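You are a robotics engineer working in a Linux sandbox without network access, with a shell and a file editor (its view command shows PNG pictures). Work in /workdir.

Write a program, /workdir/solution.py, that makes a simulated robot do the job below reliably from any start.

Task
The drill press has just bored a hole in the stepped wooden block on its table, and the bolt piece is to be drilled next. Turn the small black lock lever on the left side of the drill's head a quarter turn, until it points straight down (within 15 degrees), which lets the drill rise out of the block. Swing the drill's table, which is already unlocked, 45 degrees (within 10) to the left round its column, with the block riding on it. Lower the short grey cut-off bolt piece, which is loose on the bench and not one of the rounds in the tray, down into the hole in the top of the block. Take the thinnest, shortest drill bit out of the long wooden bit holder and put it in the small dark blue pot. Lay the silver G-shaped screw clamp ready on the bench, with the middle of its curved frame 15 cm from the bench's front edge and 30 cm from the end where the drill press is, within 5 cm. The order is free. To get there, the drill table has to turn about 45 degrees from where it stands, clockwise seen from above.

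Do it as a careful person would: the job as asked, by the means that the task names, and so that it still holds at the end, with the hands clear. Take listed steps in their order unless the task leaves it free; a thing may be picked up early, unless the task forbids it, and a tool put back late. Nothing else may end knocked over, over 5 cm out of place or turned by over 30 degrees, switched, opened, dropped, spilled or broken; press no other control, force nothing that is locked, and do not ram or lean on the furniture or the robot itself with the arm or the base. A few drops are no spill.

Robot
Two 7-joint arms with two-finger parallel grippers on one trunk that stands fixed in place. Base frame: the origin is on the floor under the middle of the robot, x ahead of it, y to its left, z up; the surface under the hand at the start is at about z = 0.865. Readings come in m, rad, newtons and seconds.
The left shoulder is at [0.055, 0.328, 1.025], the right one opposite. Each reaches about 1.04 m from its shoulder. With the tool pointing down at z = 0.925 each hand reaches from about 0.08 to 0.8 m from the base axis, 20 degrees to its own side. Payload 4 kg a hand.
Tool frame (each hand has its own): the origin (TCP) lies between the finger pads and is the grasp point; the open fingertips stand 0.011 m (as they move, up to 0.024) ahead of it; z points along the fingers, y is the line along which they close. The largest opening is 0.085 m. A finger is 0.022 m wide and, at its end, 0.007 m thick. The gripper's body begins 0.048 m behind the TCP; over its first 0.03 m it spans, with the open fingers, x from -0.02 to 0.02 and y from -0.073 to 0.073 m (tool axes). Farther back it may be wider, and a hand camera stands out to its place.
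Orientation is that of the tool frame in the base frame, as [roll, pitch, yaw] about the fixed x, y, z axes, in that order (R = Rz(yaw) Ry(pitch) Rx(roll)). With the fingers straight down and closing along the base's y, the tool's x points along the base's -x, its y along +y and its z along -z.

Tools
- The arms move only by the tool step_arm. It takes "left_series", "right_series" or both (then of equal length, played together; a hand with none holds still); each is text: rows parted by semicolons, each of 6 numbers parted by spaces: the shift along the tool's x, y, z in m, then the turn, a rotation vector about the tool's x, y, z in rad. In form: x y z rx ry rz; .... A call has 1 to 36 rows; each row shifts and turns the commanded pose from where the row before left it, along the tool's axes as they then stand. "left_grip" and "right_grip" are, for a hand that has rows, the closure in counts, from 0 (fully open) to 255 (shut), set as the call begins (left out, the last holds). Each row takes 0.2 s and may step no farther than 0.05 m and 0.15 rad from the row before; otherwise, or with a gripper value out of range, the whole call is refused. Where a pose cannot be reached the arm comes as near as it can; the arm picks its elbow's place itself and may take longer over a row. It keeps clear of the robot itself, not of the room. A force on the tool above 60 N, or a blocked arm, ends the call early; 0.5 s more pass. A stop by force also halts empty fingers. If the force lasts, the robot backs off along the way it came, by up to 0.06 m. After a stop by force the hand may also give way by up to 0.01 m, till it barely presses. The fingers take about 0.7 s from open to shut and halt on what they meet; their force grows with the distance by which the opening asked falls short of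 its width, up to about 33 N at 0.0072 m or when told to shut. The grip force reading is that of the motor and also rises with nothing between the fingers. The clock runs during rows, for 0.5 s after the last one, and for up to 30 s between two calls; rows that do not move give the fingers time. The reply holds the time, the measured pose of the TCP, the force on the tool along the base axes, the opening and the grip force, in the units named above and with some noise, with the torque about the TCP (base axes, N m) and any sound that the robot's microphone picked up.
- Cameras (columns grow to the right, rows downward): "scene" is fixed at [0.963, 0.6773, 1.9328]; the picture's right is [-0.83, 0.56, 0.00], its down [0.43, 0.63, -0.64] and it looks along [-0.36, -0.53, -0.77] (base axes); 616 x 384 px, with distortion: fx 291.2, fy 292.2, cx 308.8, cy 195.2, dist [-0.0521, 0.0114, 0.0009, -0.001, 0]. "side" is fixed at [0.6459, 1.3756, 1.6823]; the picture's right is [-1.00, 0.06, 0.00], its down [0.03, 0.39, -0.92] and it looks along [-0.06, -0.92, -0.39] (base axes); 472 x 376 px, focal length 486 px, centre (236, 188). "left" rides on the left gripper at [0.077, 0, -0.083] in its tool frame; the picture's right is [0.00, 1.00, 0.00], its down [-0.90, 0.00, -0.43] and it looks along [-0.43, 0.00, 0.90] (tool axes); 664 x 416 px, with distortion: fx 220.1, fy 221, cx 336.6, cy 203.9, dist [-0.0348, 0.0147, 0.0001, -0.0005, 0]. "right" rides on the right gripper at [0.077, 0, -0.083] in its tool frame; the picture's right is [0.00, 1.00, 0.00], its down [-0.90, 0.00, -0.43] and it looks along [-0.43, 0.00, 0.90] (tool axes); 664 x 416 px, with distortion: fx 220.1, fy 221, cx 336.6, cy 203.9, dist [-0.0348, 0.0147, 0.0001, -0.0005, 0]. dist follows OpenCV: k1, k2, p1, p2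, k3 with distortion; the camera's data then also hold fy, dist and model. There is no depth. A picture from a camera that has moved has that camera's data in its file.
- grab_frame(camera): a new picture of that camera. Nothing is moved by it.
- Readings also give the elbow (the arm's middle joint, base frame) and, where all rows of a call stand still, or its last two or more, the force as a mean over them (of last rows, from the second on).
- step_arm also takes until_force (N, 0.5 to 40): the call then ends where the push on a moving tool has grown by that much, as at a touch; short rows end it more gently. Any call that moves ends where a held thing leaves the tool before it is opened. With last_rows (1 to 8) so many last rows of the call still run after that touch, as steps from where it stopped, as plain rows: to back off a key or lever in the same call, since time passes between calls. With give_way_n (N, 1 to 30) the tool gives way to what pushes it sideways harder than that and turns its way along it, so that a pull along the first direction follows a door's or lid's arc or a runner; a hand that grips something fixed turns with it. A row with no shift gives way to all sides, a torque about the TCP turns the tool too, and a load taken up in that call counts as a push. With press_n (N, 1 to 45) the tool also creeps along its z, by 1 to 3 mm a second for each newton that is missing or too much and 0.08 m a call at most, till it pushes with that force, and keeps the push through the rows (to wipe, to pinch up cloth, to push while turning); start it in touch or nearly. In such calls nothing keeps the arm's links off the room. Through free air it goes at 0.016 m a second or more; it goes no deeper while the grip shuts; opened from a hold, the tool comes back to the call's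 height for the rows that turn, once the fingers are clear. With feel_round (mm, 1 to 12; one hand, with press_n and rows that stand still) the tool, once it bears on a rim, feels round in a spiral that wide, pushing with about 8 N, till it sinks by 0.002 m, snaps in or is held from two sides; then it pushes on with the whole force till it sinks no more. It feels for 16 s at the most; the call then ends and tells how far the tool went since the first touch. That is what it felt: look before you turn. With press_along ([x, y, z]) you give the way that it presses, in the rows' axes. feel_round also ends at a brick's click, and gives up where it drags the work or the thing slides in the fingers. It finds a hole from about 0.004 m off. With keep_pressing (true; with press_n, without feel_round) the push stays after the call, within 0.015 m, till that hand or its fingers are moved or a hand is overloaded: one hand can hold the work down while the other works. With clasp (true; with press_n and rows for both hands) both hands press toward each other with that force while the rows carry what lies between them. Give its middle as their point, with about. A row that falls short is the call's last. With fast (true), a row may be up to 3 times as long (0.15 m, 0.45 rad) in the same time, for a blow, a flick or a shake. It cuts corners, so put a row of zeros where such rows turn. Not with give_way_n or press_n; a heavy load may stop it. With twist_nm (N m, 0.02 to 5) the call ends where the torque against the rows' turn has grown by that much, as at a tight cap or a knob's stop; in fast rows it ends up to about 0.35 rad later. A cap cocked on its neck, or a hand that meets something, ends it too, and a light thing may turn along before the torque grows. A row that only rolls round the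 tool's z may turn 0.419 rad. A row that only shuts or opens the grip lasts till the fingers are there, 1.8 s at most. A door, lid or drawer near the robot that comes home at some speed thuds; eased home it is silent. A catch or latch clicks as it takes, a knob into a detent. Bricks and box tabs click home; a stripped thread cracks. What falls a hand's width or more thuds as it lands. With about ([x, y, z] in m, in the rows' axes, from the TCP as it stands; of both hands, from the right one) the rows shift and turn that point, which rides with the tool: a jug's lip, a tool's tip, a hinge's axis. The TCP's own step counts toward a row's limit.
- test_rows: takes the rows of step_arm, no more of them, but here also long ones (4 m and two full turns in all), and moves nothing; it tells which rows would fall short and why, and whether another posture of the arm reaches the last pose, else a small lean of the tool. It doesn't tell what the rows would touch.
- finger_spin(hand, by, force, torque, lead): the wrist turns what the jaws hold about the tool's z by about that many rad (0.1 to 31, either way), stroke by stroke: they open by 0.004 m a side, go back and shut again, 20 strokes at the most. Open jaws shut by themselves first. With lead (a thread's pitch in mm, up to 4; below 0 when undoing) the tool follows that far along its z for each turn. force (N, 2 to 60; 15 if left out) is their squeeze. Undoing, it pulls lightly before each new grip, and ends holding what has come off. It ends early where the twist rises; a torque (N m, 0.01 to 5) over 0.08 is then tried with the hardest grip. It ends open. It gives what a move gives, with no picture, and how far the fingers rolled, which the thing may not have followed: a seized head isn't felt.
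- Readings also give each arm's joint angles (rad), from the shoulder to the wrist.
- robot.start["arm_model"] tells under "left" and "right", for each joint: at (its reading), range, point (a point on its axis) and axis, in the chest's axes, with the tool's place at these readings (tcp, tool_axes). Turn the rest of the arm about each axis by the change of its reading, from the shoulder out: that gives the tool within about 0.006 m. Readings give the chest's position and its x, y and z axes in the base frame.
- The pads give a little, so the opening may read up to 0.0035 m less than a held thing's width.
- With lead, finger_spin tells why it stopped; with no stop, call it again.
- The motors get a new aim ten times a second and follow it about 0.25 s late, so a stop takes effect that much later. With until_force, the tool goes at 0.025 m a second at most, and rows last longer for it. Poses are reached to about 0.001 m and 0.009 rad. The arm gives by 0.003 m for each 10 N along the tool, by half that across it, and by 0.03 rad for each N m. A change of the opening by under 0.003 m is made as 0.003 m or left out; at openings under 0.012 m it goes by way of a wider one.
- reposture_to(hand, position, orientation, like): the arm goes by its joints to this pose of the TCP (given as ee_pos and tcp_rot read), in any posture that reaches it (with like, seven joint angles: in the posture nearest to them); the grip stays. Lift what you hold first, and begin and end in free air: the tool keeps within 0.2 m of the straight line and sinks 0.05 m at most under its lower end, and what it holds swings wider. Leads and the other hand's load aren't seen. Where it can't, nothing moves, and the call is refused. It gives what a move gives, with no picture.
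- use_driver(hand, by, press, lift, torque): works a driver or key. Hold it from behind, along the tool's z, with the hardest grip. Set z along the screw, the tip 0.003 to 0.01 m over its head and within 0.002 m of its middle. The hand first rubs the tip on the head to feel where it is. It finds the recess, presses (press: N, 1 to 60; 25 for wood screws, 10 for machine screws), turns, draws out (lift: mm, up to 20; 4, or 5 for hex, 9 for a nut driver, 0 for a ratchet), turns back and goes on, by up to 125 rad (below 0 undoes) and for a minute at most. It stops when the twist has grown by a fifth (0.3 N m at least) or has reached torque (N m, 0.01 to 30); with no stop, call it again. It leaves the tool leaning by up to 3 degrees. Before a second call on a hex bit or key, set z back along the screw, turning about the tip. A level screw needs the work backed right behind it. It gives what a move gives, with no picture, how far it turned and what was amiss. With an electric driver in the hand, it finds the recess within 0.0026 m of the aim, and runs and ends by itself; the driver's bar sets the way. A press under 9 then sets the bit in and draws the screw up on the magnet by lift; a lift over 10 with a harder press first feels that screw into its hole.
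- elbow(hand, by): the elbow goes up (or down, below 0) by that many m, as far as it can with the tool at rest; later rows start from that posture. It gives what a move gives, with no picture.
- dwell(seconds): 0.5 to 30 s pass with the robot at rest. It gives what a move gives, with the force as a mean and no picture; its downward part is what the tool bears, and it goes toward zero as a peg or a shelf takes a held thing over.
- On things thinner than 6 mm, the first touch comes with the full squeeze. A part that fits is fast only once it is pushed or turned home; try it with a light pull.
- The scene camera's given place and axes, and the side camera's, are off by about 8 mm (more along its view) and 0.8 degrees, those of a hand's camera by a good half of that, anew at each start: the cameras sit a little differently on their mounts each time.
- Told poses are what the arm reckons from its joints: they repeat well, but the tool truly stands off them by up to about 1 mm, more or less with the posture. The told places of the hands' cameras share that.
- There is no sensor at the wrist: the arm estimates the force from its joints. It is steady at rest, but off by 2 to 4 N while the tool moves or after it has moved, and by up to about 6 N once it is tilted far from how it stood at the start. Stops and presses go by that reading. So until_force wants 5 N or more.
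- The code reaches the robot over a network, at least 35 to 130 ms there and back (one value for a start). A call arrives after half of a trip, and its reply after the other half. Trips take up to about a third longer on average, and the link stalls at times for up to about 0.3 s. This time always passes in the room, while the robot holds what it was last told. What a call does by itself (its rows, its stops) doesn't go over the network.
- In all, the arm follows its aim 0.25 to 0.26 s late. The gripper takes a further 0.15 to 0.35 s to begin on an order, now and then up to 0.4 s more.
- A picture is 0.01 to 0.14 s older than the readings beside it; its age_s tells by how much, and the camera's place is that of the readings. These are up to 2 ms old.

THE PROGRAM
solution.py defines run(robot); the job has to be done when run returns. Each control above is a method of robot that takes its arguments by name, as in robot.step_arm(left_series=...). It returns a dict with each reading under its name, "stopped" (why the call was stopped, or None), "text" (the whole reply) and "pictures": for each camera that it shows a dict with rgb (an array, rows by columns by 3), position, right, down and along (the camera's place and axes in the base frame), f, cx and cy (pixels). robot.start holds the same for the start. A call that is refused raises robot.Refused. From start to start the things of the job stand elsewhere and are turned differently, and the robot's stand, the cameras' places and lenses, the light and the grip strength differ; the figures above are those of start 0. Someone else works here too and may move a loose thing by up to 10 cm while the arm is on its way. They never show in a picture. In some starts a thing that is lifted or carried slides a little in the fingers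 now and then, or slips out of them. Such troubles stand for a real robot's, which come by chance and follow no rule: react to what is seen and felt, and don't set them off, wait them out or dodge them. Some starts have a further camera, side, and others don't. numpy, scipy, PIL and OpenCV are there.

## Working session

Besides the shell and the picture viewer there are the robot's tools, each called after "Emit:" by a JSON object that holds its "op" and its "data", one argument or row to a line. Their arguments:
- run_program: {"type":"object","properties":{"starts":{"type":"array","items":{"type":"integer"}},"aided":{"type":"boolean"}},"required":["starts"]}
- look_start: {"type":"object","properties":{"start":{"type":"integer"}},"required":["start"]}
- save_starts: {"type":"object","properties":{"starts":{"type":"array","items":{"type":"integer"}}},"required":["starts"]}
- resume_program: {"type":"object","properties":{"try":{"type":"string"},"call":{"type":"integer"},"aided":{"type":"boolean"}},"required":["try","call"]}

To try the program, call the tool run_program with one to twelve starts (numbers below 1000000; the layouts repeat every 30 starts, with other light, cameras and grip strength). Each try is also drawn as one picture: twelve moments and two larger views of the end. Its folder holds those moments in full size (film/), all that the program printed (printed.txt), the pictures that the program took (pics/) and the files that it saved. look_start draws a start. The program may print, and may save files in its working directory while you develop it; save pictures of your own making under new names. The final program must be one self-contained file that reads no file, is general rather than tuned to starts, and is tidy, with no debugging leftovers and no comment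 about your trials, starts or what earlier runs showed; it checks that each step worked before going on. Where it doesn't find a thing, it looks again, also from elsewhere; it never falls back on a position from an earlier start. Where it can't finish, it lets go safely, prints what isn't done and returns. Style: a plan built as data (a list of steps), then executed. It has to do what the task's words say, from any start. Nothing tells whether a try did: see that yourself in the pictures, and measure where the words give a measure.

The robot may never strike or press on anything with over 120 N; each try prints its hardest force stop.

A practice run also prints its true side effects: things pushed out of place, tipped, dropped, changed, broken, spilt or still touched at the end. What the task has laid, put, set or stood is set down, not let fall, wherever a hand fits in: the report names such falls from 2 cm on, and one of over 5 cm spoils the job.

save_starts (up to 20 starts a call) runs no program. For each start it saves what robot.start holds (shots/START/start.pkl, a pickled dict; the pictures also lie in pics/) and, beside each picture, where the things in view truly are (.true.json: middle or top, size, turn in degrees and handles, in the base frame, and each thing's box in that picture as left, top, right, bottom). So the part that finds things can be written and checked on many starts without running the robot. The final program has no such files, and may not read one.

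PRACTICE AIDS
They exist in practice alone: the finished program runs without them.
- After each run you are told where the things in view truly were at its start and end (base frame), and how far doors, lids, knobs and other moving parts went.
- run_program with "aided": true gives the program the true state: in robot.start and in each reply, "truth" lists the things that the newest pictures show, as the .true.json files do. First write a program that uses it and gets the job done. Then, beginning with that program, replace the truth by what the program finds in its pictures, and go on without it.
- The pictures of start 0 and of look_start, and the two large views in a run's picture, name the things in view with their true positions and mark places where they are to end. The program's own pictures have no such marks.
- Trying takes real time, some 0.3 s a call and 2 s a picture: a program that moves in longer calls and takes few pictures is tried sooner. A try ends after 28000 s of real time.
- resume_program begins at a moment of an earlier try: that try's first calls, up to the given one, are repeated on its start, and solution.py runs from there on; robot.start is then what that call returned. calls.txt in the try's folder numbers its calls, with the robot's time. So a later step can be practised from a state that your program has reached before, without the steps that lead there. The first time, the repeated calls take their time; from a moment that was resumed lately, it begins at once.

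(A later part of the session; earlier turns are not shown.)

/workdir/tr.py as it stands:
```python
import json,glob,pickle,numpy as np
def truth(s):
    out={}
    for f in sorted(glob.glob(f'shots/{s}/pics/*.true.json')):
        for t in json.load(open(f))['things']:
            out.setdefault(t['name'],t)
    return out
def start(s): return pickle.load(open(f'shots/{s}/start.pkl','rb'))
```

View /workdir/start0/pics/000_scene.png

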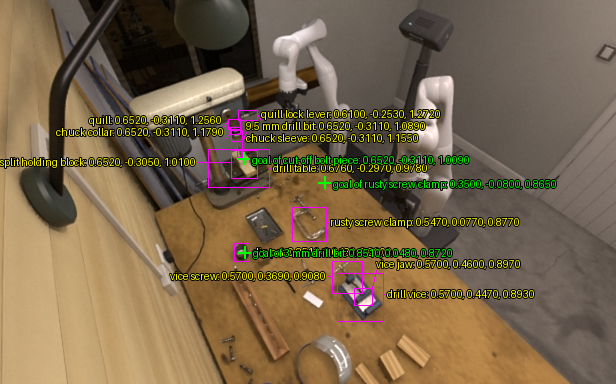

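```bash
cd /workdir && sed -n 160,192p p6_job.py; python -c "
import tr,json
for s in (0,):
    for k,t in tr.truth(s).items(): print(k,{a:b for a,b in t.items() if a not in('name','box')})
"; nproc; free -g | head -2
```

```text
            ways.append(Way([backed(poses[0], 0.06), *poses, backed(poses[-1], 0.05)], (slant + abs(pitch)) / 25, grasp))
        return ways

    def see_head(self):
        """Measure the head's place, the lever's angle and the chuck's height; give the arm that looked."""
        target = self.at["head"].to_base((0, -0.01, -0.02))
        views = [vantages(target, distance, self.at["head"].yaw + azimuth, pitch, 0.5)
                 for distance, azimuth, pitch in ((0.26, -52, 14), (0.22, -80, 22))]
        arm = self.cell.choose((views[1], {}), (self.lever_ways(), LEVER_LIMITS))
        arm.grip(FULL_OPENING)
        shots = [arm.observe(view) for view in views]
        self.note_head(max((self.at["drill"].moved(yaw=yaw) for yaw in range(-15, 16)),
                           key=lambda frame: sharpness(shots, drill_head(frame.moved(-COLUMN_FROM_LEVER)))))
        score, head = fit(shots, self.at["head"], (0.002, 0.003, 0.001, 1), drill_head(self.at["head"]))
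        if score < 0.35:
            raise Trouble("the drill's head is not to be made out")
        self.lever_angle = max(range(-20, 101, 2), key=lambda a: sharpness(shots, lock_lever(head, a), drill_head(head)))
        self.note_head(head.moved(COLUMN_FROM_LEVER))
        self.collar = collar_height(shots[0], head)
        return arm

    def turn_lever(self):
        arm = self.see_head()
        arm.grip(0.036)
        way = arm.reach(self.lever_ways(), **LEVER_LIMITS)
        arm.glide(way.poses[1], pace=0.015)
        lag = np.zeros(3)
        for _ in range(4 * (0.009 < arm.grip(0) < 0.02)):
            x, _, z = self.at["head"].to_local(arm.place + 0.012 * arm.axes[:, 2])
            self.lever_angle = np.degrees(np.arctan2(-z, -x))
            if self.lever_angle > 85:
                break
            poses = [self.lever_pose(angle, *way.note) for angle in np.linspace(self.lever_angle, 95, 8)[1:]]
quill lock lever {'centre': [0.61, -0.253, 1.272], 'handles': [[0.589, -0.252, 1.272]], 'moves': 'turns', 'axis': [-0.08, 1.0, 0.0], 'pivot': [0.635, -0.262, 1.272], 'now': 90.0, 'shut_open': [0.0, 90.0]}
drill table {'centre': [0.676, -0.297, 0.978], 'handles': [[0.565, -0.3, 0.981]], 'moves': 'turns', 'axis': [0.0, 0.0, -1.0], 'pivot': [0.781, -0.3, 0.987], 'now': 0.0, 'shut_open': [0.0, 60.0]}
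cut-off bolt piece {'centre': [0.656, -0.183, 0.878], 'size': [0.01, 0.01, 0.027], 'yaw': -9.0, 'tilt': 0, 'foot_top_z': [0.865, 0.892]}
holding block bore {'top': [0.652, -0.311, 1.009], 'size': [0.01, 0.01], 'yaw': -90.0}
3 mm drill bit {'centre': [0.91, 0.436, 0.903], 'size': [0.003, 0.003, 0.061], 'yaw': 30.0, 'tilt': 180, 'foot_top_z': [0.873, 0.934]}
dip pot {'centre': [0.851, 0.048, 0.89], 'size': [0.052, 0.052, 0.05], 'yaw': 48.0, 'tilt': 0, 'foot_top_z': [0.865, 0.915]}
rusty screw clamp {'centre': [0.547, 0.077, 0.877], 'size': [0.16, 0.099, 0.025], 'yaw': -91.0, 'tilt': 0, 'foot_top_z': [0.864, 0.89]}
workbench {'top': [0.65, 0.54, 0.865], 'size': [1.44, 0.84], 'yaw': -90.0}
chuck sleeve {'centre': [0.652, -0.311, 1.155], 'handles': [[0.652, -0.311, 1.159]], 'moves': 'turns', 'axis': [0.0, 0.0, 1.0], 'pivot': [0.652, -0.311, 1.2], 'now': 0.0, 'shut_open': [-290.0, 700.0]}
9.5 mm drill bit {'centre': [0.652, -0.311, 1.089], 'size': [0.01, 0.01, 0.13], 'yaw': -90.0, 'tilt': 0, 'foot_top_z': [1.024, 1.154]}
chuck collar {'centre': [0.652, -0.311, 1.179], 'handles': [[0.652, -0.311, 1.181]], 'moves': 'turns', 'axis': [0.0, 0.0, -1.0], 'pivot': [0.652, -0.311, 1.2], 'now': -0.0, 'shut_open': [0.0, 360.0]}
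vice screw {'centre': [0.57, 0.369, 0.908], 'handles': [[0.57, 0.33, 0.908]], 'moves': 'turns', 'axis': [0.0, 1.0, 0.0], 'pivot': [0.57, 0.322, 0.908], 'now': -0.0, 'shut_open': [-4200.0, 3540.0]}
quill {'centre': [0.652, -0.311, 1.256], 'moves': 'slides', 'axis': [0.0, 0.0, -1.0], 'now': -0.0, 'shut_open': [-0.036, 0.014]}
split holding block {'centre': [0.652, -0.305, 1.01], 'size': [0.172, 0.052, 0.047], 'yaw': -90.0, 'tilt': 0, 'foot_top_z': [0.987, 1.034]}
vice jaw {'centre': [0.57, 0.46, 0.897], 'moves': 'slides', 'axis': [0.0, 1.0, 0.0], 'now': -0.0, 'shut_open': [-0.035, 0.03]}
drill vice {'centre': [0.57, 0.447, 0.893], 'size': [0.145, 0.1, 0.056], 'yaw': -90.0, 'tilt': 0, 'foot_top_z': [0.865, 0.921]}
2
               total        used        free      shared  buff/cache   available
Mem:               3           0           3           0           0           3
```

```bash
cd /workdir && python -c "
import tr,numpy as np
np.set_printoptions(precision=3,suppress=True)
for s in range(30):
    T=tr.truth(s); b=np.array(T['workbench']['top'])-[0.45,0.92,0]
    def g(n):
        t=T.get(n)
        if not t: return 'none'
        p=np.array(t.get('centre',t.get('top')))-b
        return '%.2f %.2f y%s'%(p[0],p[1],round(t.get('yaw',0)))
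    print(s,'corner',b[:2],'| bolt',g('cut-off bolt piece'),'| pot',g('dip pot'),'| clamp',g('rusty screw clamp'),'| bit',g('3 mm drill bit'))
"; cat t13.py; ls runs | tail -30
```

```text
0 corner [ 0.2  -0.38] | bolt 0.46 0.20 y-9 | pot 0.65 0.43 y48 | clamp 0.35 0.46 y-91 | bit 0.71 0.82 y30
1 corner [ 0.25 -0.48] | bolt 0.14 0.19 y153 | pot 0.62 0.37 y-57 | clamp 0.35 0.53 y-90 | bit none
2 corner [ 0.2  -0.33] | bolt 0.08 0.24 y-39 | pot 0.80 0.46 y-140 | clamp 0.35 0.53 y-90 | bit none
3 corner [ 0.2  -0.43] | bolt 0.23 0.19 y-132 | pot 0.81 0.51 y41 | clamp 0.35 0.53 y-90 | bit 0.71 0.82 y30
4 corner [ 0.2  -0.53] | bolt 0.29 0.42 y-68 | pot 0.78 0.46 y177 | clamp 0.35 0.53 y-90 | bit none
5 corner [ 0.25 -0.48] | bolt 0.26 0.36 y-27 | pot 0.63 0.74 y27 | clamp 0.35 0.53 y-90 | bit none
6 corner [ 0.2  -0.33] | bolt 0.25 0.45 y17 | pot 0.83 0.46 y57 | clamp 0.35 0.53 y-90 | bit 0.71 0.82 y30
7 corner [ 0.2  -0.43] | bolt 0.26 0.50 y97 | pot 0.80 0.51 y-57 | clamp 0.35 0.53 y-90 | bit 0.71 0.82 y30
8 corner [ 0.2  -0.33] | bolt 0.09 0.19 y105 | pot 0.62 0.35 y24 | clamp 0.35 0.53 y-90 | bit none
9 corner [ 0.2  -0.33] | bolt 0.08 0.29 y-143 | pot 0.82 0.45 y74 | clamp 0.35 0.53 y-90 | bit 0.71 0.82 y30
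10 corner [ 0.2  -0.23] | bolt 0.20 0.30 y-165 | pot 0.86 0.48 y17 | clamp 0.35 0.53 y-90 | bit 0.71 0.82 y30
11 corner [ 0.25 -0.48] | bolt 0.34 0.32 y-41 | pot 0.62 0.47 y-172 | clamp 0.35 0.53 y-90 | bit 0.71 0.82 y30
12 corner [ 0.2  -0.33] | bolt 0.27 0.27 y25 | pot 0.48 0.52 y-100 | clamp 0.35 0.53 y-90 | bit 0.71 0.82 y30
13 corner [ 0.2  -0.43] | bolt 0.15 0.23 y-71 | pot 0.62 0.34 y-26 | clamp 0.35 0.53 y-90 | bit 0.71 0.82 y30
14 corner [ 0.2  -0.43] | bolt 0.15 0.34 y-74 | pot 0.61 0.57 y25 | clamp 0.34 0.53 y-86 | bit 0.71 0.82 y30
15 corner [ 0.2  -0.38] | bolt 0.22 0.43 y-143 | pot 0.82 0.44 y-13 | clamp 0.35 0.59 y-93 | bit 0.71 0.82 y30
16 corner [ 0.2  -0.28] | bolt 0.13 0.25 y37 | pot 0.51 0.51 y141 | clamp 0.35 0.53 y-90 | bit 0.71 0.82 y30
17 corner [ 0.25 -0.58] | bolt 0.24 0.23 y-3 | pot 0.53 0.51 y-126 | clamp 0.35 0.53 y-90 | bit none
18 corner [ 0.3  -0.43] | bolt 0.38 0.25 y61 | pot 0.45 0.50 y-20 | clamp 0.35 0.53 y-90 | bit none
19 corner [ 0.25 -0.28] | bolt 0.48 0.21 y-17 | pot 0.52 0.49 y161 | clamp 0.35 0.53 y-90 | bit none
20 corner [ 0.2  -0.43] | bolt 0.43 0.39 y-28 | pot 0.63 0.33 y-4 | clamp 0.35 0.53 y-90 | bit none
21 corner [ 0.2  -0.43] | bolt 0.15 0.32 y112 | pot 0.63 0.30 y62 | clamp 0.35 0.53 y-90 | bit 0.71 0.82 y30
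22 corner [ 0.25 -0.38] | bolt 0.38 0.20 y48 | pot 0.62 0.63 y81 | clamp 0.35 0.53 y-90 | bit 0.71 0.82 y30
23 corner [ 0.2  -0.53] | bolt 0.08 0.30 y-16 | pot 0.80 0.61 y130 | clamp 0.34 0.53 y-92 | bit none
24 corner [ 0.2  -0.33] | bolt 0.09 0.32 y-34 | pot 0.62 0.42 y-25 | clamp 0.37 0.42 y-80 | bit 0.71 0.82 y30
25 corner [ 0.2  -0.53] | bolt 0.37 0.44 y25 | pot 0.80 0.45 y-55 | clamp 0.34 0.57 y-84 | bit 0.71 0.82 y30
26 corner [ 0.2  -0.53] | bolt 0.18 0.31 y121 | pot 0.81 0.60 y98 | clamp 0.35 0.53 y-90 | bit none
27 corner [ 0.2  -0.53] | bolt 0.38 0.41 y-4 | pot 0.63 0.63 y-144 | clamp 0.35 0.53 y-90 | bit none
28 corner [ 0.2  -0.43] | bolt 0.27 0.19 y-43 | pot 0.61 0.62 y-165 | clamp 0.35 0.53 y-90 | bit 0.71 0.82 y30
29 corner [ 0.3  -0.43] | bolt 0.08 0.21 y8 | pot 0.65 0.31 y-10 | clamp 0.34 0.44 y-83 | bit none
from dv import *
def wallblue(shots,frame):
    tot=w=0
    for s in shots:
        d=s.place-frame.origin
        wall=frame.origin+POT_RADIUS*heading(bearing(d)+np.linspace(-60,60,9))+np.linspace(0.009,0.027,4)[:,None,None]*UP
        v,seen=s.sample(s.blue,wall); k=max(norm(d[:2])-POT_RADIUS-0.1*d[2],0)/norm(d)**2
        tot+=k*(v*seen).sum(); w+=k*seen.sum()
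    return tot/max(w,5)
for n in range(1,7):
    S=load('015_start%d'%n); t=[s.truth for s in S if s.truth and 'dip pot' in s.truth][0]['dip pot']['centre']
    for lab,sh,mid,re in (('survey',S[:9],np.array([0.65,0.34,.865])+shift_of(n),(0.45,0.72)),('close',[s for s in S if s.tag.endswith('move_bit/seek/views_of')][:2],None,0.14)):
        if mid is None: mid=at_height(sh[0].on_level(sh[0].centre+[0,-20],.885),.865)
        c=POT.candidates(sh,mid,re,6)
        print(n,lab,' | '.join('%s%.2f e%.2f b%.2f'%('*' if norm(f.origin[:2]-t[:2])<0.01 else '',v,sharpness(sh,POT.solids(f)),wallblue(sh,f)) for v,f in c[:5]))
003_start0
004_start0
005_start0
006_start0
007_start0
008_start0
009_start0
009_start10
009_start17
010_start0
011_start0
012_start0
013_start0
014_start0
015_start1
015_start2
015_start3
015_start4
015_start5
015_start6
```

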